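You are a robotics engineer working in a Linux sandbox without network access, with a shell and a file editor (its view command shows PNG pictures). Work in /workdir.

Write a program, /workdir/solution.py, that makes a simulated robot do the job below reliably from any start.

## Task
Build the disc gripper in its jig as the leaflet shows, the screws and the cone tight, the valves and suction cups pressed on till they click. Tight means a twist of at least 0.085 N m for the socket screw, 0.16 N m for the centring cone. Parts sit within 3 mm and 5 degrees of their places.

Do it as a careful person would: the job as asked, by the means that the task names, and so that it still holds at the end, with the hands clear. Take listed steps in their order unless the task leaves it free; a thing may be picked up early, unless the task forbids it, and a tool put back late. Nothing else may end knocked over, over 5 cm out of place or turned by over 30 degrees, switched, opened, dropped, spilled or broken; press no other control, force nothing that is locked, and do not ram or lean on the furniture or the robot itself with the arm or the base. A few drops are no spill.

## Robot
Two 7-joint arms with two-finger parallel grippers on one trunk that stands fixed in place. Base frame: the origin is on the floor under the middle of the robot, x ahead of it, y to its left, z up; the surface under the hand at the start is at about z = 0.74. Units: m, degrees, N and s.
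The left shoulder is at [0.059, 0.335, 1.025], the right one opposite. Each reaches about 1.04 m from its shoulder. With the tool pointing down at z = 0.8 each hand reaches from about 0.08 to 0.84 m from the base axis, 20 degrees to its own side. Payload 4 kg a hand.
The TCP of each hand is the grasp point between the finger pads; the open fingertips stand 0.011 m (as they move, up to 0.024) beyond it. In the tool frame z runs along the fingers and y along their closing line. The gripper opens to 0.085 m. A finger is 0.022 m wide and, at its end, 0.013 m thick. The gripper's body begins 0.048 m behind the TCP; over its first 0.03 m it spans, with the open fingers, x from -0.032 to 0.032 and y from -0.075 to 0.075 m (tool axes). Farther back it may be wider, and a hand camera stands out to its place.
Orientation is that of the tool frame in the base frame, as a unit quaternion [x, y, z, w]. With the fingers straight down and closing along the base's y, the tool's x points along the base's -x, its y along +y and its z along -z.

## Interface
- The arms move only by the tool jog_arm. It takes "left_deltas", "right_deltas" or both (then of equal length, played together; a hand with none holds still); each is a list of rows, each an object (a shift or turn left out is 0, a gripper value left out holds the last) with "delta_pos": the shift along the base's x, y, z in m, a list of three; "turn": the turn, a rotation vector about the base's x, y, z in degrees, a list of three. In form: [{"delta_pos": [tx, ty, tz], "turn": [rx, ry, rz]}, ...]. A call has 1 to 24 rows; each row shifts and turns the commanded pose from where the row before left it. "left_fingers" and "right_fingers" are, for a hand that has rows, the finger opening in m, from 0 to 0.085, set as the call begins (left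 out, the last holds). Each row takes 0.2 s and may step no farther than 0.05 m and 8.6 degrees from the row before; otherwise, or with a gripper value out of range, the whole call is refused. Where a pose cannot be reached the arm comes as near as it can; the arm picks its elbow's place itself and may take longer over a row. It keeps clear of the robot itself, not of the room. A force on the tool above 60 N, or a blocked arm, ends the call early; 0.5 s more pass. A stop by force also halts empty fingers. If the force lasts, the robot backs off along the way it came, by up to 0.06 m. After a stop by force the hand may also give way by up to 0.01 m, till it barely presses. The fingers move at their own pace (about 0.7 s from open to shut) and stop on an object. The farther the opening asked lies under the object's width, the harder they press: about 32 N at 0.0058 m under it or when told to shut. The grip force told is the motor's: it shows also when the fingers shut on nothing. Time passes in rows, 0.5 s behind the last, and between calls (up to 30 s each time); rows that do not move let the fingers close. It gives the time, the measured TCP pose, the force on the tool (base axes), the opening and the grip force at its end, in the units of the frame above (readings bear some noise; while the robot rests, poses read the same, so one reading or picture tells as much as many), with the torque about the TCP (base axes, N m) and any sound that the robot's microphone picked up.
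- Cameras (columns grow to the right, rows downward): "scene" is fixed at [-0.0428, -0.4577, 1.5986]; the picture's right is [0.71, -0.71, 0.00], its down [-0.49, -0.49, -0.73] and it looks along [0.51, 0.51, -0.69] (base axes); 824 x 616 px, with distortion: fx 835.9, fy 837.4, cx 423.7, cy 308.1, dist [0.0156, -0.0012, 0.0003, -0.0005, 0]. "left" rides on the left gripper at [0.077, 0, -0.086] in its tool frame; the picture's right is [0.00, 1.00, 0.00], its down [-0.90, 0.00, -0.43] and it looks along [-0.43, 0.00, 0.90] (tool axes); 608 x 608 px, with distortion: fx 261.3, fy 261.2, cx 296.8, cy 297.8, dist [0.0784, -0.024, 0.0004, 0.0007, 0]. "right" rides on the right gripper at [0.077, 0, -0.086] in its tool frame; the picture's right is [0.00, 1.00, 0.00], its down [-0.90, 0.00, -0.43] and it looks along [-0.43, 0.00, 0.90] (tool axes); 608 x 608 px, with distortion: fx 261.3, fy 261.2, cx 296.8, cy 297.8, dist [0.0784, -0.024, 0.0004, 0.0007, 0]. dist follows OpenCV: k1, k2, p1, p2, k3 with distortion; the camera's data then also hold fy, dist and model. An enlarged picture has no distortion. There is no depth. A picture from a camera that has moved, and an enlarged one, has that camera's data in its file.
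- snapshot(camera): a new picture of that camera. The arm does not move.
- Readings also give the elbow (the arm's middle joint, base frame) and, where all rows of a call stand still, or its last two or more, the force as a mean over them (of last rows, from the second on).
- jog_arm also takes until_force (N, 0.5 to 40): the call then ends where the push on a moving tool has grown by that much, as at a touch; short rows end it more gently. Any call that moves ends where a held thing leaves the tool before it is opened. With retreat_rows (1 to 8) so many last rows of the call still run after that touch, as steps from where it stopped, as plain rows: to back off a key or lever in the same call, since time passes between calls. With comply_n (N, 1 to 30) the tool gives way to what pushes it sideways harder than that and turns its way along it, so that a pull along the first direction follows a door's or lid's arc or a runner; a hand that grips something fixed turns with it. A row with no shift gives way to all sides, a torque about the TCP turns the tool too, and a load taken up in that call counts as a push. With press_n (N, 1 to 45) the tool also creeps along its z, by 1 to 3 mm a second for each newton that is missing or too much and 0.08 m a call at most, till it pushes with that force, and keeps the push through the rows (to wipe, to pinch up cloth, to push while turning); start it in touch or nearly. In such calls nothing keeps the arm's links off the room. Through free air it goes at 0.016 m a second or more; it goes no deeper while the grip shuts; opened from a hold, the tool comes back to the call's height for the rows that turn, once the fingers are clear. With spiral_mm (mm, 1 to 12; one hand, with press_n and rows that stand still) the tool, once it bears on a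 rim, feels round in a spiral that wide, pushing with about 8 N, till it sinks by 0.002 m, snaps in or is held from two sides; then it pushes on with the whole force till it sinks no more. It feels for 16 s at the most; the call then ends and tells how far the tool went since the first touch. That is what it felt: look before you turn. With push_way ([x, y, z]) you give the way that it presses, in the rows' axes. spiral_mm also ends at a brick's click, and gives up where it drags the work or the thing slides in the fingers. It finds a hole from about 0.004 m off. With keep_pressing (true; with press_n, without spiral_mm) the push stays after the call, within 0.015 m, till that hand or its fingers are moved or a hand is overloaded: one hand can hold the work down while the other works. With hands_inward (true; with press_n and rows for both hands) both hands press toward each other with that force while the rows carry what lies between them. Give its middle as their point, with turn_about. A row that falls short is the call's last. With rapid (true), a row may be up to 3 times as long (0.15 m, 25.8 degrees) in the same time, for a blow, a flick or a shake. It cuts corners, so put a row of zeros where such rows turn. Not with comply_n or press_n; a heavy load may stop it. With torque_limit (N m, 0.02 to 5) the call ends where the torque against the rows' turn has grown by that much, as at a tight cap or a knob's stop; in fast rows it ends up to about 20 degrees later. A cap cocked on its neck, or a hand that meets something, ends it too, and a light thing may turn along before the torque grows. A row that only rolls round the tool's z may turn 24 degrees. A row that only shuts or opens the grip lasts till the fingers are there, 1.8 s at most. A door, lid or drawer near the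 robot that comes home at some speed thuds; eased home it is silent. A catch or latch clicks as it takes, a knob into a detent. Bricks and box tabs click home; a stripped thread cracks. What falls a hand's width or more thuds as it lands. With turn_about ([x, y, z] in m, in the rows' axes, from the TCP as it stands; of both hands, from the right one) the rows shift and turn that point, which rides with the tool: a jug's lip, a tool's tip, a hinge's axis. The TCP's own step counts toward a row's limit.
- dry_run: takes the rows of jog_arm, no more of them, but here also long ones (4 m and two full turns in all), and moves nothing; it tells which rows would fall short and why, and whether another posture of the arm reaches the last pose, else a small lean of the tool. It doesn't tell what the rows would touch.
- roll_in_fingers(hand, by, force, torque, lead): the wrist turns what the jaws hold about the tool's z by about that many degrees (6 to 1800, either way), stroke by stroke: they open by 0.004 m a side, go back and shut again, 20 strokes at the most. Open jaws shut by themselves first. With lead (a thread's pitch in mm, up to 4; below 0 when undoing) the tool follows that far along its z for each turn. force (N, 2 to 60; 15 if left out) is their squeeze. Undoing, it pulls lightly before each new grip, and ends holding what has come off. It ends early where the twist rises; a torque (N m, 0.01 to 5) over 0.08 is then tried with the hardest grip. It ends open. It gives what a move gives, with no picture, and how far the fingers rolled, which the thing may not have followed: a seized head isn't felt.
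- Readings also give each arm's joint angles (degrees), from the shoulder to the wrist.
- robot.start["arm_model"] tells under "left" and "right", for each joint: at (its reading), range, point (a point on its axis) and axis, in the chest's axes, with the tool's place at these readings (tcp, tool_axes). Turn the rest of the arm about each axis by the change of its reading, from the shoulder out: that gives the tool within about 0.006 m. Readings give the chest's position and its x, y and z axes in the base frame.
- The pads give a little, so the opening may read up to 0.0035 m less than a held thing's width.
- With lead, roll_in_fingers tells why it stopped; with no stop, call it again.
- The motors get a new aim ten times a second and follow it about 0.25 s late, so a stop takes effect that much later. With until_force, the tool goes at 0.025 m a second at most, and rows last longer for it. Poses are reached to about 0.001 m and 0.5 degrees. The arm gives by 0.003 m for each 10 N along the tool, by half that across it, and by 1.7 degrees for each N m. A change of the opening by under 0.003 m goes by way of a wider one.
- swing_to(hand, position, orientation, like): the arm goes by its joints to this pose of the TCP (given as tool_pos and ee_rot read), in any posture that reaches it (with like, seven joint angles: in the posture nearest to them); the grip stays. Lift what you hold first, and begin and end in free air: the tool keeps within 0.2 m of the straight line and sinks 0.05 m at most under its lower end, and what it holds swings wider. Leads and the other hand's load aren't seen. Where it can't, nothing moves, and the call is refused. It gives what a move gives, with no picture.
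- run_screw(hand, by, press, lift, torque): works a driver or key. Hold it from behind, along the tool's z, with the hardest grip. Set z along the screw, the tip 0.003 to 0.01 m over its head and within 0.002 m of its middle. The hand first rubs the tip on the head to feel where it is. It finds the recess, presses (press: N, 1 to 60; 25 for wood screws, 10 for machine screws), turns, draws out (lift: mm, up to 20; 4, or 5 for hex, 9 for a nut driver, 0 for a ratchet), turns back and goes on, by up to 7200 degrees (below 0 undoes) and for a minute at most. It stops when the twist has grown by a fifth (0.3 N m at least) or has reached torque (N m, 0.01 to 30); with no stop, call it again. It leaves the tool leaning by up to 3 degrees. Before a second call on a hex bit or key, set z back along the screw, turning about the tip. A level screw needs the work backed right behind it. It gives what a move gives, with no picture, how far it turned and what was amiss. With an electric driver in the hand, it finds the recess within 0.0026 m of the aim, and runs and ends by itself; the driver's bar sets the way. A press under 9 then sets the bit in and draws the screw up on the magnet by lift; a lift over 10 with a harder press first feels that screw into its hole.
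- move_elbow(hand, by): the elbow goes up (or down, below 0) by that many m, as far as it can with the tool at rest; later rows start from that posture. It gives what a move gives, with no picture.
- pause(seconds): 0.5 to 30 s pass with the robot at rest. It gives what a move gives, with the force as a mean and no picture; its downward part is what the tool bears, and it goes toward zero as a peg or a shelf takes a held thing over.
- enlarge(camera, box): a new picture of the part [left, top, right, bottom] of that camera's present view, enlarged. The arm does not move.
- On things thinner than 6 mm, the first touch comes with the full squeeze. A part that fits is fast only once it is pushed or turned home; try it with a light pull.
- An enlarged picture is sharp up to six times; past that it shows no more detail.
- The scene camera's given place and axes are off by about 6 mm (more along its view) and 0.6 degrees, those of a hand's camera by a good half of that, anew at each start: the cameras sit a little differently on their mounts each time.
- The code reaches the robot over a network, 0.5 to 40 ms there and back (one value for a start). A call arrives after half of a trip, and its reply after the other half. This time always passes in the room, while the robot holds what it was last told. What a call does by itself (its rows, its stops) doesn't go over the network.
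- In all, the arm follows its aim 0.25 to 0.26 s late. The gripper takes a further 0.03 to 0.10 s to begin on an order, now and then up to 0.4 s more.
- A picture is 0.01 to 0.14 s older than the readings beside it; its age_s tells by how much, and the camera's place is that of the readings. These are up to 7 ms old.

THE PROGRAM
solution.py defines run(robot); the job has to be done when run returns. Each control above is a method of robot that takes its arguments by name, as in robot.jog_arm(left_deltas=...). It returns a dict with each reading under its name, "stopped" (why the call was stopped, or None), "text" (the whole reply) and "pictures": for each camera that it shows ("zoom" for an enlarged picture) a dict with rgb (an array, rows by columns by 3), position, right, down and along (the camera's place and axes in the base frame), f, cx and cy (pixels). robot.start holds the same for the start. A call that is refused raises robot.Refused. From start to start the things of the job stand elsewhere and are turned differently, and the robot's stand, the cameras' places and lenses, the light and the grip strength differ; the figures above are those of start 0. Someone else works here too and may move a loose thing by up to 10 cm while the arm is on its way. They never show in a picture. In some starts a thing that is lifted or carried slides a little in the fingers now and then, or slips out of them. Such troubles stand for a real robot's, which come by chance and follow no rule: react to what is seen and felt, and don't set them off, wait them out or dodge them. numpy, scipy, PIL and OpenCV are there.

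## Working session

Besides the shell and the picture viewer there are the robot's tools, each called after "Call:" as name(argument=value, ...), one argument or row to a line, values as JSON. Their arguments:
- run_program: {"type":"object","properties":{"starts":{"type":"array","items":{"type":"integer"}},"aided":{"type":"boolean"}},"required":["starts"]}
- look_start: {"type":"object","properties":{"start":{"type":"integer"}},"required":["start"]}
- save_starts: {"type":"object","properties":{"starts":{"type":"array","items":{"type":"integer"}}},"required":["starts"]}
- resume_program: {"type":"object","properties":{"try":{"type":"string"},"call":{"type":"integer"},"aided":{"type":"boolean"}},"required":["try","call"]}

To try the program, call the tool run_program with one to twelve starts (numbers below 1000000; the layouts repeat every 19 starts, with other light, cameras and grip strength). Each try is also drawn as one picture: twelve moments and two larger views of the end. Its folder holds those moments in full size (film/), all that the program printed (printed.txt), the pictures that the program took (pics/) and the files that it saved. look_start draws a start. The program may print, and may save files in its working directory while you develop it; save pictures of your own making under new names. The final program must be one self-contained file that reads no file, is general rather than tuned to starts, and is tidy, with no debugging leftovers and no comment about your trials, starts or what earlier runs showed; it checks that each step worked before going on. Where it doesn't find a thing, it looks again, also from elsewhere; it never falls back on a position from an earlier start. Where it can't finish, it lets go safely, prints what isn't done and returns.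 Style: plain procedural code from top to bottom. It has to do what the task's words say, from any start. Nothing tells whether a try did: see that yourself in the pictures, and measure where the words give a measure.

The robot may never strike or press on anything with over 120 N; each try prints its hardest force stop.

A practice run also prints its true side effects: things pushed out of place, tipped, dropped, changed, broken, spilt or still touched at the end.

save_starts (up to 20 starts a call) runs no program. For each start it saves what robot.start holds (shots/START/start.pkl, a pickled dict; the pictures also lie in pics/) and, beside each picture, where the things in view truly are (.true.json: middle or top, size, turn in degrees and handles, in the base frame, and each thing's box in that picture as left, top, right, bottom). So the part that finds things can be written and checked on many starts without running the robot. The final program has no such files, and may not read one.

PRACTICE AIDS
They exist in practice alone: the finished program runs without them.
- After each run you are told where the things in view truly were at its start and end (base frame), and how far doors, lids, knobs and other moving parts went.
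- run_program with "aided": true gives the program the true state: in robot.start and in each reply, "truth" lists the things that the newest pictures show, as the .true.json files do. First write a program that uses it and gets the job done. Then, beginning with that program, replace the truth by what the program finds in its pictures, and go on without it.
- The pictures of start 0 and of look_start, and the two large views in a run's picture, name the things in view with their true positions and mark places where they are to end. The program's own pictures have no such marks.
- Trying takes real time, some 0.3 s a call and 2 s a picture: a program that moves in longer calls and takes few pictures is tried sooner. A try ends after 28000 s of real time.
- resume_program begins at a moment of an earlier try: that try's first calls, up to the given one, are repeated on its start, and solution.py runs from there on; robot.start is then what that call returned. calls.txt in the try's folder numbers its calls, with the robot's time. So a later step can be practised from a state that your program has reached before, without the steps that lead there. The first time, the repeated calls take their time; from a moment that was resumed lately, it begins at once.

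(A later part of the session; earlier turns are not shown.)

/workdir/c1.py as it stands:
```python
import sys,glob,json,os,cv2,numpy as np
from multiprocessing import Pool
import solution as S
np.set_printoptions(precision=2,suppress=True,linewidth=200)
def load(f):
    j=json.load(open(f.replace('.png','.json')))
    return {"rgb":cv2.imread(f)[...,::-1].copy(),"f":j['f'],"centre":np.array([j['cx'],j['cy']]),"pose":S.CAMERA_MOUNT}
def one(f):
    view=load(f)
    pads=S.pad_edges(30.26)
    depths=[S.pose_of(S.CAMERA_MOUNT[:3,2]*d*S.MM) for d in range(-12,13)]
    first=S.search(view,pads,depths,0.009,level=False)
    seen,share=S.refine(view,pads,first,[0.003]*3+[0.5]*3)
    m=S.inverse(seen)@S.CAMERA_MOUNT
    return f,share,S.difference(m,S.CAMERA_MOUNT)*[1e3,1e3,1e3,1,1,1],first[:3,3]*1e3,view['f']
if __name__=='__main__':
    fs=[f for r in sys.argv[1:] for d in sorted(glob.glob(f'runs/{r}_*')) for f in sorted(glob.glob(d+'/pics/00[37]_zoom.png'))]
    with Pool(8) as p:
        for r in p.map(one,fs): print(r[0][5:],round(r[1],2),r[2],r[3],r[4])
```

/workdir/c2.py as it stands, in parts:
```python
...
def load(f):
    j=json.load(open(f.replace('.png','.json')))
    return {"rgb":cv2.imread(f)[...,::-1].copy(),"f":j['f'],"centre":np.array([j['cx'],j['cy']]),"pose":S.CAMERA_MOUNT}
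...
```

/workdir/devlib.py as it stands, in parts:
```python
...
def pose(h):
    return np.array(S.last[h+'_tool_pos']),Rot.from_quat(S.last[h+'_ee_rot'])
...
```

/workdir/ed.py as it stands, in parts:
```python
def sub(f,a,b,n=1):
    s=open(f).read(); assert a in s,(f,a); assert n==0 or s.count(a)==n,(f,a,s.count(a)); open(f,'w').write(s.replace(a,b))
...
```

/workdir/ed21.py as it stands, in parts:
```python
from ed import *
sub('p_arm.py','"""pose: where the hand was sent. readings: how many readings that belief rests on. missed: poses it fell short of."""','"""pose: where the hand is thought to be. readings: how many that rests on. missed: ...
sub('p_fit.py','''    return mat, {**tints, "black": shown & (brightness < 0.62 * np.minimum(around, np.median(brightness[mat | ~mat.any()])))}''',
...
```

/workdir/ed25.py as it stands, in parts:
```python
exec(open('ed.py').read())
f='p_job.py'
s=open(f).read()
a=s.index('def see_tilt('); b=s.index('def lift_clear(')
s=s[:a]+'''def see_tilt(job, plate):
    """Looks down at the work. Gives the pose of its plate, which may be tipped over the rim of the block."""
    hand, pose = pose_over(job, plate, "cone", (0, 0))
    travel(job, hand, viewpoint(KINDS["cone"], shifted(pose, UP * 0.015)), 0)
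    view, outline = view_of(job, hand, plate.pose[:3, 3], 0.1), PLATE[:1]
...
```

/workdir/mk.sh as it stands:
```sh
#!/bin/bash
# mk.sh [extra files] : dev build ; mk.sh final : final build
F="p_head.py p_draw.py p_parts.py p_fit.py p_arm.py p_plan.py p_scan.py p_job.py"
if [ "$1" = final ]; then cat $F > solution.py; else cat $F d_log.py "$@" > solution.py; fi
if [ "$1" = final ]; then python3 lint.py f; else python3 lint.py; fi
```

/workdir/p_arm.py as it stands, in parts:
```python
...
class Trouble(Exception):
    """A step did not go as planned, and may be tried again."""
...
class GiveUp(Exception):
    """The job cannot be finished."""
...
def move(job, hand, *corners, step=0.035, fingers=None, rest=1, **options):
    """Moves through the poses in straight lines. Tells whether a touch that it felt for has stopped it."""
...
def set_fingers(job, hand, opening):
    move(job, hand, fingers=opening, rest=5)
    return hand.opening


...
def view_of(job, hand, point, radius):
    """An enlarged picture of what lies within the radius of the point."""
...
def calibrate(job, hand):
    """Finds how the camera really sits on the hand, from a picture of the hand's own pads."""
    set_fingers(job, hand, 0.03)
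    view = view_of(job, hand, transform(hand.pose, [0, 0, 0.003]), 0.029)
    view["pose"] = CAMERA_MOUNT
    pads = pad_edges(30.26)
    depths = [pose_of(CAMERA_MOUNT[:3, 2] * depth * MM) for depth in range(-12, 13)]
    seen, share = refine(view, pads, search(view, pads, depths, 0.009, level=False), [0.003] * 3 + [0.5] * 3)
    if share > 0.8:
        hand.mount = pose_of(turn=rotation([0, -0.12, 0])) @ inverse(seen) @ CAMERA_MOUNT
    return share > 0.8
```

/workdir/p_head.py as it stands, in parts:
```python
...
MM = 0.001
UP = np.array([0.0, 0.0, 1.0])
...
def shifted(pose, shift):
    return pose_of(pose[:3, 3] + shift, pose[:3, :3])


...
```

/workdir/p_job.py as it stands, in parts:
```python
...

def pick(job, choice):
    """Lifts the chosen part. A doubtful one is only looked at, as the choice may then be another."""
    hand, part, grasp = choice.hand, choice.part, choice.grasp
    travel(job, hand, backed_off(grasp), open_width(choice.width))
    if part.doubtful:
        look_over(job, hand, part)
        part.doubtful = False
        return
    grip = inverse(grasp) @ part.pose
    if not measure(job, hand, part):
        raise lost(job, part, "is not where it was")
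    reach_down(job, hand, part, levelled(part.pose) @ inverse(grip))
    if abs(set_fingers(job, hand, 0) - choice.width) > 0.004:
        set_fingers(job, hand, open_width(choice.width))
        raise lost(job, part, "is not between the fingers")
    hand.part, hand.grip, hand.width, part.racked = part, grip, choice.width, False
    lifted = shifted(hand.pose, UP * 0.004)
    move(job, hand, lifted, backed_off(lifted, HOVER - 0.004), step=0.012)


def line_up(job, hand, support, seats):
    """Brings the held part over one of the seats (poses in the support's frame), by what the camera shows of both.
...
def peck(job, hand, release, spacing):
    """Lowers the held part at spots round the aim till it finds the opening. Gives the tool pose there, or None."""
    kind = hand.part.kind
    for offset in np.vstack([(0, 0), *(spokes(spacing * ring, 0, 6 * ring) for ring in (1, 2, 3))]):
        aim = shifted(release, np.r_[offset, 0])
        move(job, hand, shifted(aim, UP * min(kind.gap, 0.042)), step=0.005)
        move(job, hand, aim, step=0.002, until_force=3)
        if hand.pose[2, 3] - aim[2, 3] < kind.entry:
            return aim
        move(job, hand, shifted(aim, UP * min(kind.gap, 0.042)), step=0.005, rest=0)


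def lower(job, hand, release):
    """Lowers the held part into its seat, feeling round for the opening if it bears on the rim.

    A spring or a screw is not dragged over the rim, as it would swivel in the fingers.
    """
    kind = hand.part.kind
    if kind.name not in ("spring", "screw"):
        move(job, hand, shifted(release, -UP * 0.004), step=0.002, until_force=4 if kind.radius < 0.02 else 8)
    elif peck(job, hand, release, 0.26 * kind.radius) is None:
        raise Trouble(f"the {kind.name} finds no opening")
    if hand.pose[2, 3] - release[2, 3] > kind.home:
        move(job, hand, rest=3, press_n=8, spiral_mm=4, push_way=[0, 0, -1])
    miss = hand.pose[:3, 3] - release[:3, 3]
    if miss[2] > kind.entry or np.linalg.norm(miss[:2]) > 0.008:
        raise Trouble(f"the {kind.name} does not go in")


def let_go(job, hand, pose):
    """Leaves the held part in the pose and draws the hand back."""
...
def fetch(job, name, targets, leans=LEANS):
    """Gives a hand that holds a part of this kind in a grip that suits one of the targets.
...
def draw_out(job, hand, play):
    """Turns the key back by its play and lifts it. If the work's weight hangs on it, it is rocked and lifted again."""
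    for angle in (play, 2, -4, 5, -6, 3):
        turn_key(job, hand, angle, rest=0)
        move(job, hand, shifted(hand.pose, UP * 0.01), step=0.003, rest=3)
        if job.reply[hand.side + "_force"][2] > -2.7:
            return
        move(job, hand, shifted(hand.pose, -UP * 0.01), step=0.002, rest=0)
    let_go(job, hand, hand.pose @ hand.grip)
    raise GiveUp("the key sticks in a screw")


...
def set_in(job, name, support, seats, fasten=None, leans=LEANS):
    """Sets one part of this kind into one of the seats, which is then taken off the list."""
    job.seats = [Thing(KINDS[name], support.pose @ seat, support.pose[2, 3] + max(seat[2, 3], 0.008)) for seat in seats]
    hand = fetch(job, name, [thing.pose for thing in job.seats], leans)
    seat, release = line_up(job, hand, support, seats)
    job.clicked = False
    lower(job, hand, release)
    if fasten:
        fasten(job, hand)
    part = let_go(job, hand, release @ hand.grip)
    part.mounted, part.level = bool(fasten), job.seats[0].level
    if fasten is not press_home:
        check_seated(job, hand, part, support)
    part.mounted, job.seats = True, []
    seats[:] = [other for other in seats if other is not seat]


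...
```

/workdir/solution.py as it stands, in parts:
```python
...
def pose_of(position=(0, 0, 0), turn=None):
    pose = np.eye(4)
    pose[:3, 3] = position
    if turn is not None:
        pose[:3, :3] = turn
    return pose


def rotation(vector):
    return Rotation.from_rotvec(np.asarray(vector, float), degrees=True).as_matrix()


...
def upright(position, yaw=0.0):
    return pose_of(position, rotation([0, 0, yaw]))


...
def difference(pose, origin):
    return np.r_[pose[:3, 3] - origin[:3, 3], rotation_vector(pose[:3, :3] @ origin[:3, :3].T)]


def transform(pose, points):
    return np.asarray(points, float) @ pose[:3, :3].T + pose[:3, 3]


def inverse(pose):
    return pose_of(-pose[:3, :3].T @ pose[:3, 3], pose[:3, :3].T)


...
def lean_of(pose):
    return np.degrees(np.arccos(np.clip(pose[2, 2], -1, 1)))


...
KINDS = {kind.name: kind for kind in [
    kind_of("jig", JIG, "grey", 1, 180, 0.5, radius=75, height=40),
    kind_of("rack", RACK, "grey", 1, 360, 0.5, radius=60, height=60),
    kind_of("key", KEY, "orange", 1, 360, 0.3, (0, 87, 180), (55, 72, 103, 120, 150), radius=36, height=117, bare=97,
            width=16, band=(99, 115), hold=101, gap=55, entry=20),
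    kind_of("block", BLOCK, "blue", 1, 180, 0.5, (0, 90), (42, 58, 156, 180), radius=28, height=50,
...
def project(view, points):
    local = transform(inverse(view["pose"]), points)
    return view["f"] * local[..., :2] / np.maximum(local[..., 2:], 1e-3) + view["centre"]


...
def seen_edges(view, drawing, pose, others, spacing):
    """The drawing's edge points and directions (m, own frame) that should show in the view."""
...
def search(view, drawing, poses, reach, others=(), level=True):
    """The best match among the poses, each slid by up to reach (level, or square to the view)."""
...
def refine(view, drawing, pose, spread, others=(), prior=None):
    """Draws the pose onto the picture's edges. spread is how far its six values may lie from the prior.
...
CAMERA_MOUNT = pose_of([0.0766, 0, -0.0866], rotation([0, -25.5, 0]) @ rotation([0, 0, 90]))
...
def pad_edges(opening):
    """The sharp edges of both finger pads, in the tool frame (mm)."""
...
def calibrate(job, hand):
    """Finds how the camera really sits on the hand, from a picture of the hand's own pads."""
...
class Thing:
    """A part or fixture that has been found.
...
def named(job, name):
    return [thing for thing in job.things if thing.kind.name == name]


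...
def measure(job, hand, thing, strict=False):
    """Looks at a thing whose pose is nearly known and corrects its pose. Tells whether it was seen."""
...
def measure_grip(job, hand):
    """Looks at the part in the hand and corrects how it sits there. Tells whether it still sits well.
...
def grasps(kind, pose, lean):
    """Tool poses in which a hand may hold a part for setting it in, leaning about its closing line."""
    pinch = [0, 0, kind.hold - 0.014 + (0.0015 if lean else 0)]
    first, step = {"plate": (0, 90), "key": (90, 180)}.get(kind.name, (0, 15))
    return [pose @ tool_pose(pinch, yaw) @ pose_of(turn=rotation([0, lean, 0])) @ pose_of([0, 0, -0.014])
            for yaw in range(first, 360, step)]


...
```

View /tmp/a.png

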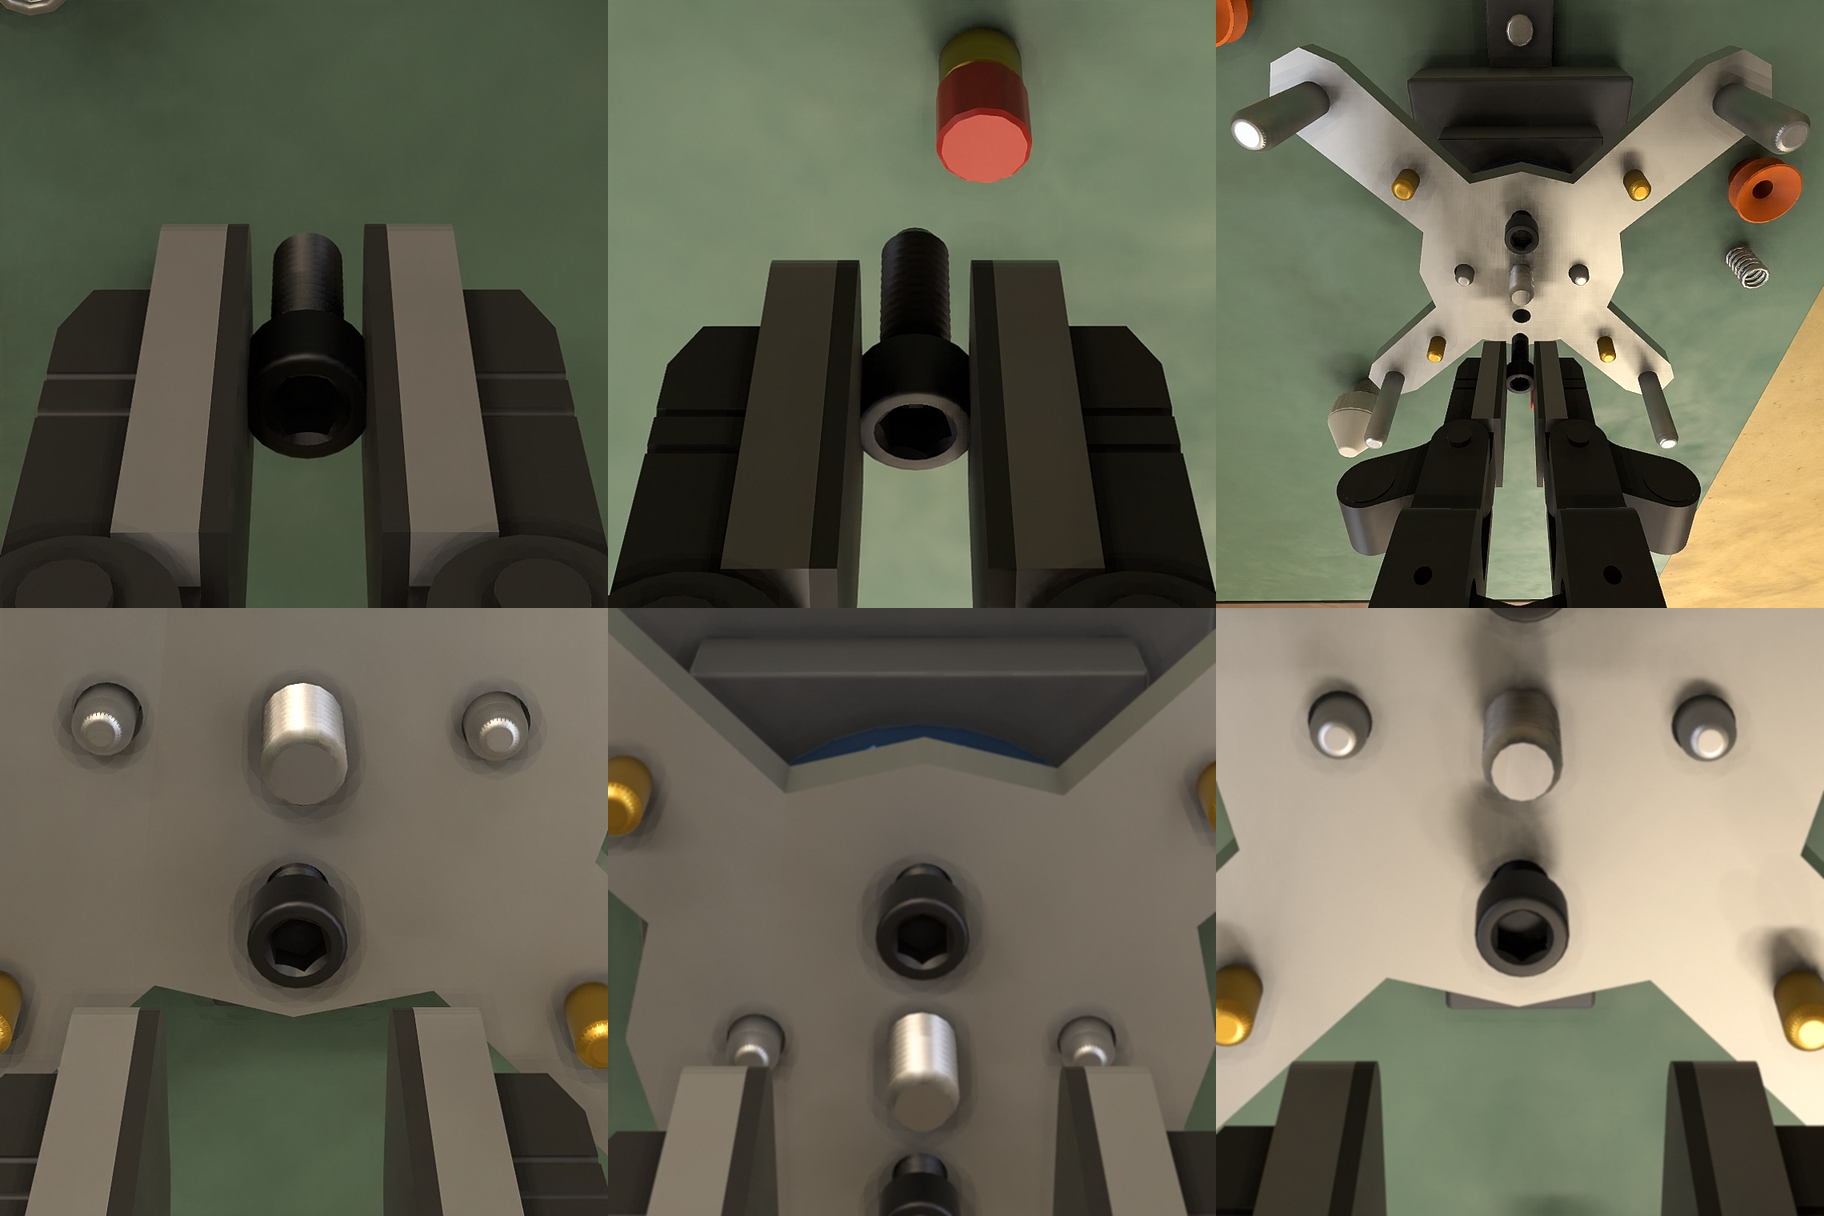

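```bash
cd /workdir; cat > c3.py <<'E'
import json,cv2,numpy as np
from types import SimpleNamespace
import solution as S, c1
np.set_printoptions(precision=2,suppress=True,linewidth=200)
d='runs/046_start138/pics/'
def cam(n):
    j=json.load(open(d+n+'_zoom.json')); R=np.array([j['right'],j['down'],j['along']]).T
    u,_,vt=np.linalg.svd(R); return S.pose_of(j['position'],u@vt)
NOM=S.pose_of([0.077,0,-0.086],S.CAMERA_MOUNT[:3,:3])
def mount(n):
    view=c1.load(d+n+'_zoom.png'); pads=S.pad_edges(30.26)
    depths=[S.pose_of(S.CAMERA_MOUNT[:3,2]*x*S.MM) for x in range(-12,13)]
    seen,share=S.refine(view,pads,S.search(view,pads,depths,0.009,level=False),[0.003]*3+[0.5]*3)
    return S.pose_of(turn=S.rotation([0,-0.12,0]))@S.inverse(seen)@S.CAMERA_MOUNT
for n,mn,lean in (('120','007',0),('120','003',0),('144','007',12),('144','007',-12),('144','003',12),('144','003',-12)):
    M=mount(mn); kind=S.KINDS['screw']
    hp=cam(n)@S.inverse(NOM)
    part=S.Thing(kind,np.eye(4)); g=S.inverse(S.grasps(kind,np.eye(4),lean)[0])
    hand=SimpleNamespace(part=part,grip=g,pose=hp,mount=M,opening=0.0098)
    S.view_of=lambda *a: dict(c1.load(d+n+'_zoom.png'))
    ok=S.measure_grip(None,hand)
    print(n,mn,lean,ok,g[:3,3]*1e3,hand.grip[:3,3]*1e3,S.difference(hand.grip,g)[3:],'lean hand',180-S.lean_of(hp),'screw',S.lean_of(hp@hand.grip))
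for n in ('121','124','145','148'):
  for mn in ('003','007'):
    M=mount(mn); hp=cam(n)@S.inverse(NOM)
    hand=SimpleNamespace(part=None,pose=hp,mount=M,opening=0.0098)
    plate=S.Thing(S.KINDS['plate'],S.upright([0.568,0.12,0.803],0))
    job=SimpleNamespace(hands=[hand],things=[plate])
    S.view_of=lambda *a: dict(c1.load(d+n+'_zoom.png'),pose=hp@M)
    ok=S.measure(job,hand,plate); print(n,mn,ok,plate.pose[:3,3]*1e3,'hand',hp[:3,3]*1e3)
E
python3 c3.py
```

```text
120 007 0 True [ 0.   0.  35.5] [-0.64  0.07 35.5 ] [-0.15  0.18  0.  ] lean hand 0.04977433948661769 screw 0.2801886354160286
120 003 0 True [ 0.   0.  35.5] [ 1.47 -1.61 35.5 ] [ 0.32 -0.29 -0.  ] lean hand 0.04977433948661769 screw 0.381753637893174
144 007 12 False [-4.78  0.   36.5 ] [-9.06  0.07 56.3 ] [-0.59 -0.36 -0.  ] lean hand 11.422619784840208 screw 23.78515610920832
144 007 -12 True [ 4.78  0.   36.5 ] [ 3.21 -0.03 36.83] [ 0.2  -0.21 -0.  ] lean hand 11.422619784840208 screw 0.4276879968741923
144 003 12 False [-4.78  0.   36.5 ] [-9.03 -2.17 56.28] [ 1.07 -0.23 -0.  ] lean hand 11.422619784840208 screw 23.678917317245904
144 003 -12 True [ 4.78  0.   36.5 ] [ 5.95 -1.68 36.25] [ 0.69 -0.03 -0.  ] lean hand 11.422619784840208 screw 0.8805904943138451
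121 003 True [565.75 124.9  805.85] hand [567.5   50.84 893.46]
121 007 True [567.37 120.56 803.  ] hand [567.5   50.84 893.46]
124 003 True [564.36 124.78 806.07] hand [565.67 102.79 852.33]
124 007 True [565.94 120.47 803.24] hand [565.67 102.79 852.33]
145 003 True [570.08 116.18 802.92] hand [566.91 188.01 892.66]
145 007 True [568.55 121.   800.94] hand [566.91 188.01 892.66]
148 003 True [570.59 116.15 803.76] hand [569.48 135.86 856.67]
148 007 True [569.07 121.01 801.95] hand [569.48 135.86 856.67]
```

```bash
cd /workdir && ls runs | tail -40 | tr '\n' ' '; echo; python3 - <<'E'
import glob,re
import numpy as np
# z force after lifts with rest (draw_out): look for hanging weights
v=[]
for f in glob.glob('runs/04[05]_*/trace.txt')+glob.glob('runs/03[6-9]_*/trace.txt'):
    for l in open(f):
        m=re.search(r" F \[([-\d.]+), ([-\d.]+), ([-\d.]+)\]",l)
        if m and float(m[3])<-2.0 and 'until' not in l and 'press' not in l: v.append((float(m[3]),f[5:18],l[:70]))
print(len(v)); 
print(np.histogram([x[0] for x in v],bins=[-20,-8,-6,-5,-4.5,-4,-3.5,-3,-2.5,-2]))
E
```

```text
041_start106 041_start107 041_start108 041_start109 041_start110 041_start111 041_start112 041_start113 041_start114 041_start115 041_start116 042_start112 043_start111 043_start112 044_start117 044_start118 045_start119 045_start120 045_start121 045_start122 045_start123 045_start124 045_start125 045_start126 045_start127 045_start128 045_start129 045_start130 046_start131 046_start132 046_start133 046_start134 046_start135 046_start136 046_start137 046_start138 046_start139 046_start140 046_start141 046_start142 
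258
(array([  0,   0,   5,   6,  11,   2,  13,  54, 167]), array([-20. ,  -8. ,  -6. ,  -5. ,  -4.5,  -4. ,  -3.5,  -3. ,  -2.5,
        -2. ]))
```

```bash
cd /workdir && python3 - <<'E'
import glob,re
import numpy as np
v=[];free=[]
for f in glob.glob('runs/04[05]_*/trace.txt')+glob.glob('runs/03[6-9]_*/trace.txt'):
    L=open(f).readlines()
    for i,l in enumerate(L):
        m=re.search(r" F \[([-\d.]+), ([-\d.]+), ([-\d.]+)\]",l)
        if not m: continue
        z=float(m[3])
        if z<-3.3: v.append((z,f[5:18],l[:90].strip(),re.search(r" o ([\d.]+)",l)[1]))
        if 'fingers' in l and 'until' not in l: free.append(z)
for x in v[:30]: print(x)
print(np.percentile(free,[0.1,1,50,99]),len(free))
E
grep -h -B6 -A3 "spiral_mm" runs/045_start119/trace.txt | cut -c1-330 | sed -e 's/ J \[[^]]*\]//' | sed -n 1,32p
```

```text
(-3.8, '040_start97/t', '#220 574.4 r jog_  [ 469.1 -111.   822.6] y-228 e [-0.7  0.1 -0.9] F [-0.9, -1.1, -3.8] T', '0.0156')
(-4.4, '040_start97/t', '#353 882.3 r jog_  [ 467.8 -149.7  822.7] y0 e [ 0.2  0.6 -1.9] F [1.3, 1.3, -4.4] T [0.11', '0.0156')
(-5.5, '040_start94/t', '#197 516.6 r jog_  [518.   90.  825.1] y-73 e [-0.8 -1.5 -2.4] F [1.1, -0.5, -5.5] T [-0.0', '0.0154')
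(-4.5, '040_start94/t', '#280 742.4 r jog_  [516.6  51.4 823.4] y-57 e [1.1 0.3 0.1] F [-0.3, 1.1, -4.5] T [0.09, 0', '0.0154')
(-4.4, '040_start98/t', '#203 545.5 r jog_  [567.4 -61.  823.7] y-180 e [ 0.2  0.6 -1.3] F [-0.5, -1.8, -4.4] T [-0', '0.0153')
(-4.7, '040_start98/t', '#288 775.0 r jog_  [567.3 -98.2 822.8] y-117 e [ 0.  -0.6 -2.1] F [0.5, 0.5, -4.7] T [0.04', '0.0153')
(-4.6, '040_start93/t', '#244 633.9 r jog_  [518.7   1.5 822.7] y-136 e [-1.2 -1.5  0.2] F [-0.3, 1.5, -4.6] T [0.1', '0.0154')
(-4.2, '040_start93/t', '#333 871.0 r jog_  [518.5  39.8 824. ] y-159 e [-0.4 -0.3 -1.6] F [0.2, -0.6, -4.2] T [-0.', '0.0154')
(-4.6, '040_start102/', '#245 653.1 r jog_  [618.2 -98.6 822.5] y-78 e [ 1.  -1.6 -2.4] F [0.8, 2.0, -4.6] T [0.19,', '0.0157')
(-4.5, '040_start102/', '#332 883.5 r jog_  [618.4 -61.3 822.3] y-100 e [-0.3 -0.5 -1.5] F [-0.5, -1.0, -4.5] T [-0', '0.0157')
(-3.4, '040_start95/t', '#195 516.5 r jog_  [468.5  38.8 823.3] y-61 e [-0.5 -0.3 -2.4] F [0.0, -2.1, -3.4] T [-0.1', '0.0155')
(-5.2, '040_start95/t', '#286 754.2 r jog_  [467.8   1.2 822.7] y-124 e [-0.2  0.3 -1. ] F [-0.2, 0.6, -5.2] T [-0.', '0.0155')
(-4.5, '040_start101/', '#228 600.1 r jog_  [468.5  38.  823.3] y-3 e [-0.7  2.  -0.4] F [-0.4, -1.4, -4.5] T [-0.1', '0.0153')
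(-5.5, '040_start101/', '#368 936.9 r jog_  [468.2   0.8 824.5] y-107 e [ 0.3  0.5 -2.2] F [-0.3, 1.2, -5.5] T [0.0', '0.0158')
(-4.8, '040_start96/t', '#363 926.4 r jog_  [567.5 -47.3 823.4] y-187 e [-1.2 -0.9 -1.3] F [-0.8, 1.8, -4.8] T [0.0', '0.0157')
(-4.0, '040_start104/', '#245 638.6 r jog_  [567.4 -11.8 824.5] y-82 e [ 0.7  2.2 -1. ] F [0.0, -1.4, -4.0] T [-0.1', '0.0155')
(-5.4, '040_start104/', '#331 868.5 r jog_  [567.7 -47.8 825. ] y-129 e [ 0.7 -1.5 -2.7] F [0.4, 0.9, -5.4] T [0.16', '0.0155')
(-4.1, '040_start100/', '#241 635.6 r jog_  [568.6 100.5 823.6] y-150 e [-1.7 -0.6 -2.2] F [-0.3, 0.5, -4.1] T [0.1', '0.0159')
(-4.3, '040_start100/', '#367 946.5 r jog_  [567.3 138.8 823.7] y-126 e [ 0.3 -0.2 -2.1] F [-0.4, -2.2, -4.3] T [-0', '0.0156')
(-4.6, '040_start99/t', '#200 529.3 r jog_  [517.2  50.8 824.3] y-116 e [ 0.8  1.5 -2. ] F [0.2, 1.9, -4.6] T [0.15', '0.0158')
(-4.1, '040_start99/t', '#286 760.1 r jog_  [517.6  89.9 822.5] y-130 e [ 1.7 -1.7 -0. ] F [-1.4, -1.2, -4.1] T [-0', '0.0158')
(-4.4, '040_start103/', '#208 541.4 r jog_  [517.    1.9 823.8] y-69 e [ 0.9 -0.6 -1. ] F [0.8, 0.8, -4.4] T [0.15,', '0.0157')
(-4.6, '040_start103/', '#312 802.3 r jog_  [518.4  38.8 824.7] y-181 e [-0.7  0.4 -2.8] F [0.1, -1.5, -4.6] T [-0.', '0.0157')
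(-3.4, '039_start89/t', "#60 168.5 l jog_ {'until_force': 8} [569.8  19.5 833.4] y0 e [ 0.6 -0.3  0. ] F [-0.6, 0.6", '0.068')
(-4.2, '039_start90/t', '#356 945.2 r jog_  [468.8 -99.5 814.8] y-149 e [0.1 0.  0.1] F [0.5, -0.8, -4.2] T [0.0, 0', '0.0158')
(-5.1, '039_start82/t', '#224 579.4 r jog_  [467.7  38.9 822.7] y-175 e [-0.9 -0.4 -2.8] F [-0.7, -1.9, -5.1] T [-0', '0.0155')
[-1.5  -1.2   0.    1.99] 3511
#106 265.0 r jog_  [568.1 140.2 854.9] y-90 e [-0.1 -0.3 -0.4] F [-0.7, 0.1, -0.3] T [-0.03, -0.01, 0.02] E 1.2009 o 0.0095 33.3 
#107 266.0 r jog_  [566.9 140.2 855.1] y-90 e [-0.2 -0.2 -0.3] F [0.2, 0.6, -0.2] T [0.0, 0.0, 0.02] E 1.2078 o 0.0095 32.9 
#108 268.2 r jog_ {'until_force': 3} [567.  140.4 845.2] y-90 e [-0.  -1.1  0. ] F [0.2, -0.1, -0.3] T [-0.01, -0.02, -0.04] E 1.2065 o 0.0095 32.8 ['stopped in row 8 (right hand): TOUCH']
#109 269.6 r jog_  [567.1 140.9 855.2] y-90 e [ 0.   0.4 -0.1] F [0.3, 0.8, 0.6] T [0.01, 0.03, -0.01] E 1.2091 o 0.0095 33.0 
#110 270.5 r jog_  [566.4 139.  855.3] y-90 e [ 0.1 -0.4  0. ] F [0.1, -0.5, -0.2] T [-0.01, -0.01, -0.03] E 1.205 o 0.0095 32.6 
#111 273.3 r jog_ {'until_force': 3} [566.7 139.3 837.4] y-90 e [0.8 0.  0.3] F [0.3, 0.3, 1.1] T [-0.02, -0.02, 0.0] E 1.2044 o 0.0095 32.5 
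#112 290.6 r jog_ {'press_n': 8, 'spiral_mm': 4} [566.4 138.6 835. ] y-92 e [0. 0. 0.] F [0.6, -1.4, 7.9] T [-0.06, 0.09, 0.02] E 1.2059 o 0.0095 32.9 ['the right tool went since the first touch: [-0.0003, -0.0001, -0.0001]']
  depth [-1.3 -0.7 -2.3  0.3  0.  -1.8]
#113 292.8 r jog_ {'right_fingers': 0.018} [566.4 138.6 835. ] y-92 e [ 0.2 -0.4  0. ] F [-0.4, -0.5, 0.4] T [0.02, -0.03, 0.01] E 1.2059 o 0.0176 0.1 
#114 294.5 r jog_  [564.5 138.9 873. ] y-92 e [0. 0. 0.] F [0.7, -0.1, 0.5] T [0.01, 0.01, 0.01] E 1.2157 o 0.0176 0.1 
--
  measure plate 30 [-0.8  0.2 -0.4 -0.  -0.   0.5] [567.2 121.2 803.1] 0.85 
#127 320.8 r jog_  [567.2 103.9 856.2] y-89 e [-0.5 -1.  -1.1] F [0.0, 0.1, 0.3] T [0.0, 0.01, 0.01] E 1.1705 o 0.0094 33.1 
  measure plate 31 [ 0.4  0.4  0.8 -0.  -0.   0.2] [567.6 121.5 803.9] 0.89 
#129 327.2 r jog_  [567.7 104.3 857. ] y-89 e [-0.2 -0.4 -0.8] F [0.6, -0.1, 0.4] T [-0.04, 0.05, -0.01] E 1.1701 o 0.0094 33.1 
#130 328.2 r jog_  [567.7 104.3 857. ] y-89 e [ 0.1 -0.1 -0.9] F [-1.3, -0.8, 0.6] T [-0.03, 0.01, 0.02] E 1.1696 o 0.0094 32.4 
#131 330.9 r jog_ {'until_force': 3} [567.7 104.3 839. ] y-89 e [-0.3  0.3 -0.6] F [0.3, -0.6, 0.2] T [0.04, -0.02, 0.02] E 1.1646 o 0.0094 33.0 
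#132 338.0 r jog_ {'press_n': 8, 'spiral_mm': 4} [566.  100.2 837.5] y-90 e [0. 0. 0.] F [1.2, 0.8, 0.6] T [-0.05, 0.0, -0.01] E 1.1884 o 0.0094 32.7 ['the right tool went since the first touch: [-0.0029, -0.0035, 0.0001]', 'stopped in row 3 (right hand): it sank and bears again, or is held from t
  depth [-1.6 -4.1 -1.5  0.8 -1.4 -0.3]
#133 339.8 r jog_ {'right_fingers': 0.018} [566.  100.2 837.5] y-90 e [ 0.  -0.3  0.3] F [-0.7, 0.5, 0.1] T [-0.06, 0.02, -0.01] E 1.1884 o 0.0174 0.1 
#134 341.5 r jog_  [564.4  99.5 882.6] y-90 e [0. 0. 0.] F [0.1, 0.6, 0.3] T [0.05, 0.01, -0.02] E 1.199 o 0.0174 0.2 
--
  grip valve 87 [ 0.1 -0.   0.8  0.1  0.3 -0. ] [ 0.2 -0.  29.5] 0.96 
  measure plate 88 [ 0.1 -0.3 -0.4 -0.   0.1  1.6] [568.6 119.6 803.5] 0.84 
#356 1053.2 l jog_  [536.6 151.3 858.2] y165 e [-0.5  1.1 -0.2] F [0.4, 0.0, -0.5] T [0.0, -0.01, 0.01] E 1.3587 o 0.0136 33.0 
  measure plate 89 [0.8 0.6 0.  0.1 0.  0.3] [569.4 120.2 803.5] 0.88 
#358 1059.6 l jog_  [537.4 151.6 858.3] y166 e [ 0.9 -0.5 -1.2] F [-0.1, -0.1, -0.6] T [0.01, -0.04, -0.01] E 1.3549 o 0.0136 32.9 
#359 1061.9 l jog_ {'until_force': 4} [537.4 151.7 847.4] y166 e [-0.1 -0.9  0. ] F [-0.5, 0.1, 0.1] T [-0.01, 0.04, -0.01] E 1.3518 o 0.0136 32.9 ['stopped in row 9 (left hand): TOUCH']
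#360 1065.1 l jog_ {'press_n': 8, 'spiral_mm': 4} [537.  151.9 839.4] y166 e [0. 0. 0.] F [0.4, 0.4, 0.5] T [0.01, 0.02, -0.01] E 1.3516 o 0.0136 32.6 ['the left tool went since the first touch: [-0.0007, 0.0002, -0.007]', 'heard: snap', 'stopped in row 3 (left hand): it sank and bears again, or is 
  depth [-0.3  0.3 -1.9 -0.2 -0.2 -0.1]
  depth [-0.3  0.3 -1.9 -0.2 -0.2 -0.1]
#361 1066.8 l jog_ {'left_fingers': 0.0228} [537.  151.9 839.4] y166 e [0.  0.1 0. ] F [-0.6, -0.7, 0.3] T [0.04, 0.02, -0.03] E 1.3516 o 0.0227 0.0 
```

```bash
cd /workdir && cat > c4.py <<'E'
import c1,numpy as np,cv2
import solution as S
from itertools import product
view=c1.load('runs/046_start137/pics/007_zoom.png')
pads=S.pad_edges(30.26)
depths=[S.pose_of(S.CAMERA_MOUNT[:3,2]*d*S.MM) for d in range(-12,13)]
out=[]
for lo in range(-20,21,4):
    ds=[S.pose_of(S.CAMERA_MOUNT[:3,2]*d*S.MM) for d in range(lo-2,lo+2)]
    first=S.search(view,pads,ds,0.012,level=False)
    p=first; sh=[]
    for k in range(3):
        p,share=S.refine(view,pads,p,[0.003]*3+[0.5]*3); sh.append(round(share,2))
    print(lo,first[:3,3]*1e3,sh,S.difference(S.inverse(p)@S.CAMERA_MOUNT,S.CAMERA_MOUNT)*[1e3,1e3,1e3,1,1,1]); out.append((share,p))
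p=max(out,key=lambda o:o[0])[1]
im=view['rgb'][...,::-1].copy()
pts,_=S.seen_edges(view,pads,p,(),0.5)
for u,v in S.project(view,S.transform(p,pts)): cv2.circle(im,(int(u),int(v)),1,(0,255,255),-1)
cv2.imwrite('/tmp/a.png',im)
E
python3 c4.py
```

```text
-20 [  7.17  -2.97 -17.63] [np.float64(0.41), np.float64(0.4), np.float64(0.41)] [-5.37  3.38 16.83  0.   -0.36 -0.13]
-16 [  5.49  -3.47 -15.11] [np.float64(0.41), np.float64(0.4), np.float64(0.41)] [-5.88  3.46 16.24 -0.23  0.09  0.18]
-12 [ 6.54 -3.2  -9.07] [np.float64(0.4), np.float64(0.4), np.float64(0.39)] [-4.51  3.39 10.3   0.11 -1.01 -0.25]
-8 [ 4.51 -3.73 -5.61] [np.float64(0.37), np.float64(0.39), np.float64(0.4)] [-4.59  3.39 10.22  0.12 -0.95 -0.25]
-4 [ 4.13 -3.87 -4.68] [np.float64(0.28), np.float64(0.3), np.float64(0.3)] [-3.36  4.48  1.73 -0.36  0.52  0.3 ]
0 [-0.11 -5.71  1.06] [np.float64(0.59), np.float64(0.62), np.float64(0.62)] [-0.04  3.69 -2.55 -0.24  0.02 -1.17]
4 [-1.82 -6.3   4.67] [np.float64(0.98), np.float64(0.98), np.float64(0.98)] [ 2.57  5.92 -6.6  -0.26  0.24 -0.16]
8 [-3.44 -6.52  7.22] [np.float64(0.98), np.float64(0.98), np.float64(0.98)] [ 2.57  5.92 -6.6  -0.26  0.24 -0.16]
12 [-4.66 -6.75  8.85] [np.float64(0.98), np.float64(0.98), np.float64(0.98)] [ 2.57  5.92 -6.6  -0.26  0.24 -0.16]
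16 [-6.03 -6.98 12.64] [np.float64(0.73), np.float64(0.73), np.float64(0.72)] [  2.55   5.98 -12.84  -0.25   0.25  -0.13]
20 [-8.13 -6.35 16.06] [np.float64(0.43), np.float64(0.44), np.float64(0.43)] [  6.47   5.11 -14.37  -0.23  -0.    -0.44]
```

View /tmp/a.png

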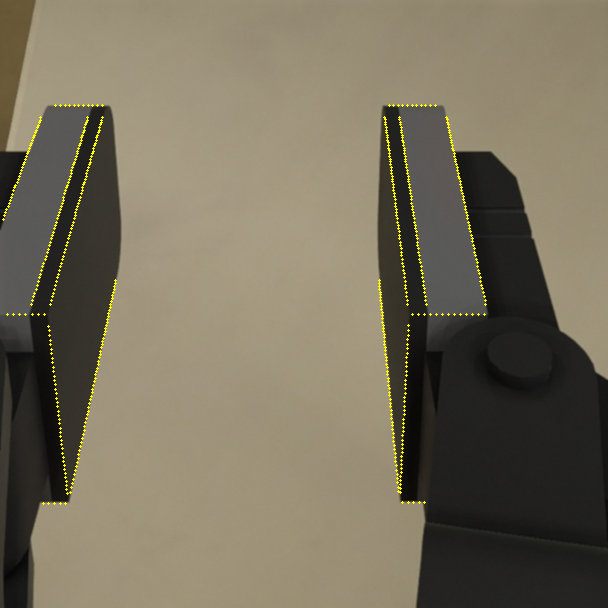

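```bash
cd /workdir && cat ed.py && cat > ed30.py <<'E'
from ed import sub
sub('p_arm.py','''    set_fingers(job, hand, 0.03)
    view = view_of(job, hand, transform(hand.pose, [0, 0, 0.003]), 0.029)
    view["pose"] = CAMERA_MOUNT
    pads = pad_edges(30.26)
    depths = [pose_of(CAMERA_MOUNT[:3, 2] * depth * MM) for depth in range(-12, 13)]
    seen, share = refine(view, pads, search(view, pads, depths, 0.009, level=False), [0.003] * 3 + [0.5] * 3)
    if share > 0.8:
        hand.mount = pose_of(turn=rotation([0, -0.12, 0])) @ inverse(seen) @ CAMERA_MOUNT
    return share > 0.8
''','''    set_fingers(job, hand, 0.03)
    pads = pad_edges(30.26)
    depths = [pose_of(CAMERA_MOUNT[:3, 2] * depth * MM) for depth in range(-21, 21)]
    for radius in (0.029, 0.034, 0.04):
        view = view_of(job, hand, transform(hand.pose, [0, 0, 0.003]), radius)
        view["pose"] = CAMERA_MOUNT
        guesses = [search(view, pads, band, 0.012, level=False) for band in np.split(np.array(depths), 14)]
        seen, share = max((refine(view, pads, guess, [0.003] * 3 + [0.5] * 3) for guess in guesses),
                          key=lambda fit: fit[1])
        if share > 0.85:
            hand.mount = pose_of(turn=rotation([0, -0.12, 0])) @ inverse(seen) @ CAMERA_MOUNT
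            return
        move(job, hand, shifted(hand.pose, [0.03, 0, 0]))
    raise GiveUp(f"the {hand.side} camera does not show its fingers as it should")
''')
sub('p_job.py','''def pick(job, choice):
''','''def work_hangs_on(job, hand, lift):
    """Lifts the hand a little. If the work's weight then hangs on it, it goes down again and tells so."""
    move(job, hand, shifted(hand.pose, UP * lift), step=0.003, rest=3)
    hangs = job.reply[hand.side + "_force"][2] < -2.7
    if hangs:
        move(job, hand, shifted(hand.pose, -UP * lift), step=0.002, rest=0)
    return hangs


def thread_has_taken(job, hand):
    """Tries with a light pull whether the hand holds a screw that has caught its thread."""
    return hand.part.kind.name == "screw" and work_hangs_on(job, hand, 0.007)


def stands_at(part, pose):
    return np.linalg.norm(part.pose[:3, 3] - pose[:3, 3]) < 0.01


def pick(job, choice):
''')
sub('p_job.py','''    hand.part, hand.grip, hand.width, part.racked = part, grip, choice.width, False
''','''    hand.part, hand.grip, hand.width, part.racked = part, grip, choice.width, False
    seats = [seat for seat in job.seats if stands_at(part, seat.pose)]
    if seats and thread_has_taken(job, hand):
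        let_go(job, hand, seats[0].pose).mounted = True
        raise Trouble("the screw is in its thread already")
''')
sub('p_job.py','''        if hand.pose[2, 3] - aim[2, 3] < kind.entry:
            return aim
''','''        if hand.pose[2, 3] - aim[2, 3] < kind.entry or thread_has_taken(job, hand):
            return aim
''')
sub('p_job.py','''    if miss[2] > kind.entry or np.linalg.norm(miss[:2]) > 0.008:
''','''    if (miss[2] > kind.entry or np.linalg.norm(miss[:2]) > 0.008) and not thread_has_taken(job, hand):
''')
sub('p_job.py','''        move(job, hand, shifted(hand.pose, UP * 0.01), step=0.003, rest=3)
        if job.reply[hand.side + "_force"][2] > -2.7:
            return
        move(job, hand, shifted(hand.pose, -UP * 0.01), step=0.002, rest=0)
''','''        if not work_hangs_on(job, hand, 0.01):
            return
''')
E
python3 ed30.py && grep -n "job.seats" p_*.py
```

```text
def sub(f,a,b,n=1):
    s=open(f).read(); assert a in s,(f,a); assert n==0 or s.count(a)==n,(f,a,s.count(a)); open(f,'w').write(s.replace(a,b))
def between(f,a,b,new):
    s=open(f).read(); i=s.index(a); j=s.index(b,i) if b else len(s); open(f,'w').write(s[:i]+new+s[j:])
p_job.py:259:    seats = [seat for seat in job.seats if stands_at(part, seat.pose)]
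p_job.py:620:    job.seats = [Thing(KINDS[name], support.pose @ seat, support.pose[2, 3] + max(seat[2, 3], 0.008)) for seat in seats]
p_job.py:621:    hand = fetch(job, name, [thing.pose for thing in job.seats], leans)
p_job.py:628:    part.mounted, part.level = bool(fasten), job.seats[0].level
p_job.py:631:    part.mounted, job.seats = True, []
p_job.py:742:        if any(seat.kind.name == "cup" for seat in job.seats):
p_scan.py:468:    look_in_places(job, job.seats + [thing for rack in named(job, "rack") for thing in in_rack(rack)])
```

```bash
cd /workdir && cat > ed31.py <<'E'
from ed import sub
sub('p_job.py','''    """Sets one part of this kind into one of the seats, which is then taken off the list."""
    job.seats = [''','''    """Sets one part of this kind into one of the seats. Seats that are filled are taken off the list."""
    mounted = [part for part in named(job, name) if part.mounted]
    seats[:] = [seat for seat in seats if not any(stands_at(part, support.pose @ seat) for part in mounted)]
    job.seats = [''')
sub('p_job.py','''    hand = fetch(job, name, [thing.pose for thing in job.seats], leans)
''','''    if not seats:
        return
    hand = fetch(job, name, [thing.pose for thing in job.seats], leans)
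''')
E
python3 ed31.py && ./mk.sh final | tail -3 && sed -n 616,640p p_job.py && cat > c5.py <<'E'
import sys,glob,time,numpy as np,c1
from types import SimpleNamespace
from multiprocessing import Pool
import solution as S
def one(f):
    old=c1.one(f)
    hand=SimpleNamespace(side='x',pose=np.eye(4),mount=S.CAMERA_MOUNT)
    S.set_fingers=lambda *a:0; S.move=lambda *a:0; S.view_of=lambda *a:c1.load(f)
    t=time.process_time()
    try: S.calibrate(None,hand)
    except S.GiveUp: return f,old[1],None,0
    m=S.pose_of(turn=S.rotation([0,0.12,0]))@hand.mount
    return f,old[1],S.difference(m,S.CAMERA_MOUNT)*[1e3,1e3,1e3,1,1,1]-old[2],time.process_time()-t
if __name__=='__main__':
    fs=[f for r in sys.argv[1:] for d in sorted(glob.glob(f'runs/{r}_*')) for f in sorted(glob.glob(d+'/pics/*_zoom.png'))[:2]]
    with Pool(2) as p: R=p.map(one,fs)
    for r in R:
        if r[2] is None or r[1]<0.93 or np.abs(r[2]).max()>0.1: print(r)
    print(len(R),np.mean([r[3] for r in R]))
E
time python3 c5.py 046 045 041 040 039
```

```text
unused: []
long: [] lines 2180
build ok
# ---------------------------------------------------------------- the steps of the leaflet

def set_in(job, name, support, seats, fasten=None, leans=LEANS):
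    """Sets one part of this kind into one of the seats. Seats that are filled are taken off the list."""
    mounted = [part for part in named(job, name) if part.mounted]
    seats[:] = [seat for seat in seats if not any(stands_at(part, support.pose @ seat) for part in mounted)]
    job.seats = [Thing(KINDS[name], support.pose @ seat, support.pose[2, 3] + max(seat[2, 3], 0.008)) for seat in seats]
    if not seats:
        return
    hand = fetch(job, name, [thing.pose for thing in job.seats], leans)
    seat, release = line_up(job, hand, support, seats)
    job.clicked = False
    lower(job, hand, release)
    if fasten:
        fasten(job, hand)
    part = let_go(job, hand, release @ hand.grip)
    part.mounted, part.level = bool(fasten), job.seats[0].level
    if fasten is not press_home:
        check_seated(job, hand, part, support)
    part.mounted, job.seats = True, []
    seats[:] = [other for other in seats if other is not seat]


def press_home(job, hand):
    """Presses the held part down till it clicks. Where it binds, the hand yields sideways, stirs and presses harder."""
('runs/046_start137/pics/007_zoom.png', np.float64(0.5358592692828146), array([-3.68,  0.88,  4.  ,  0.02,  0.12,  0.26]), 1.1012029890000008)
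120 1.2407712988666664
real	1m39.169s
user	3m2.715s
sys	0m4.990s
```

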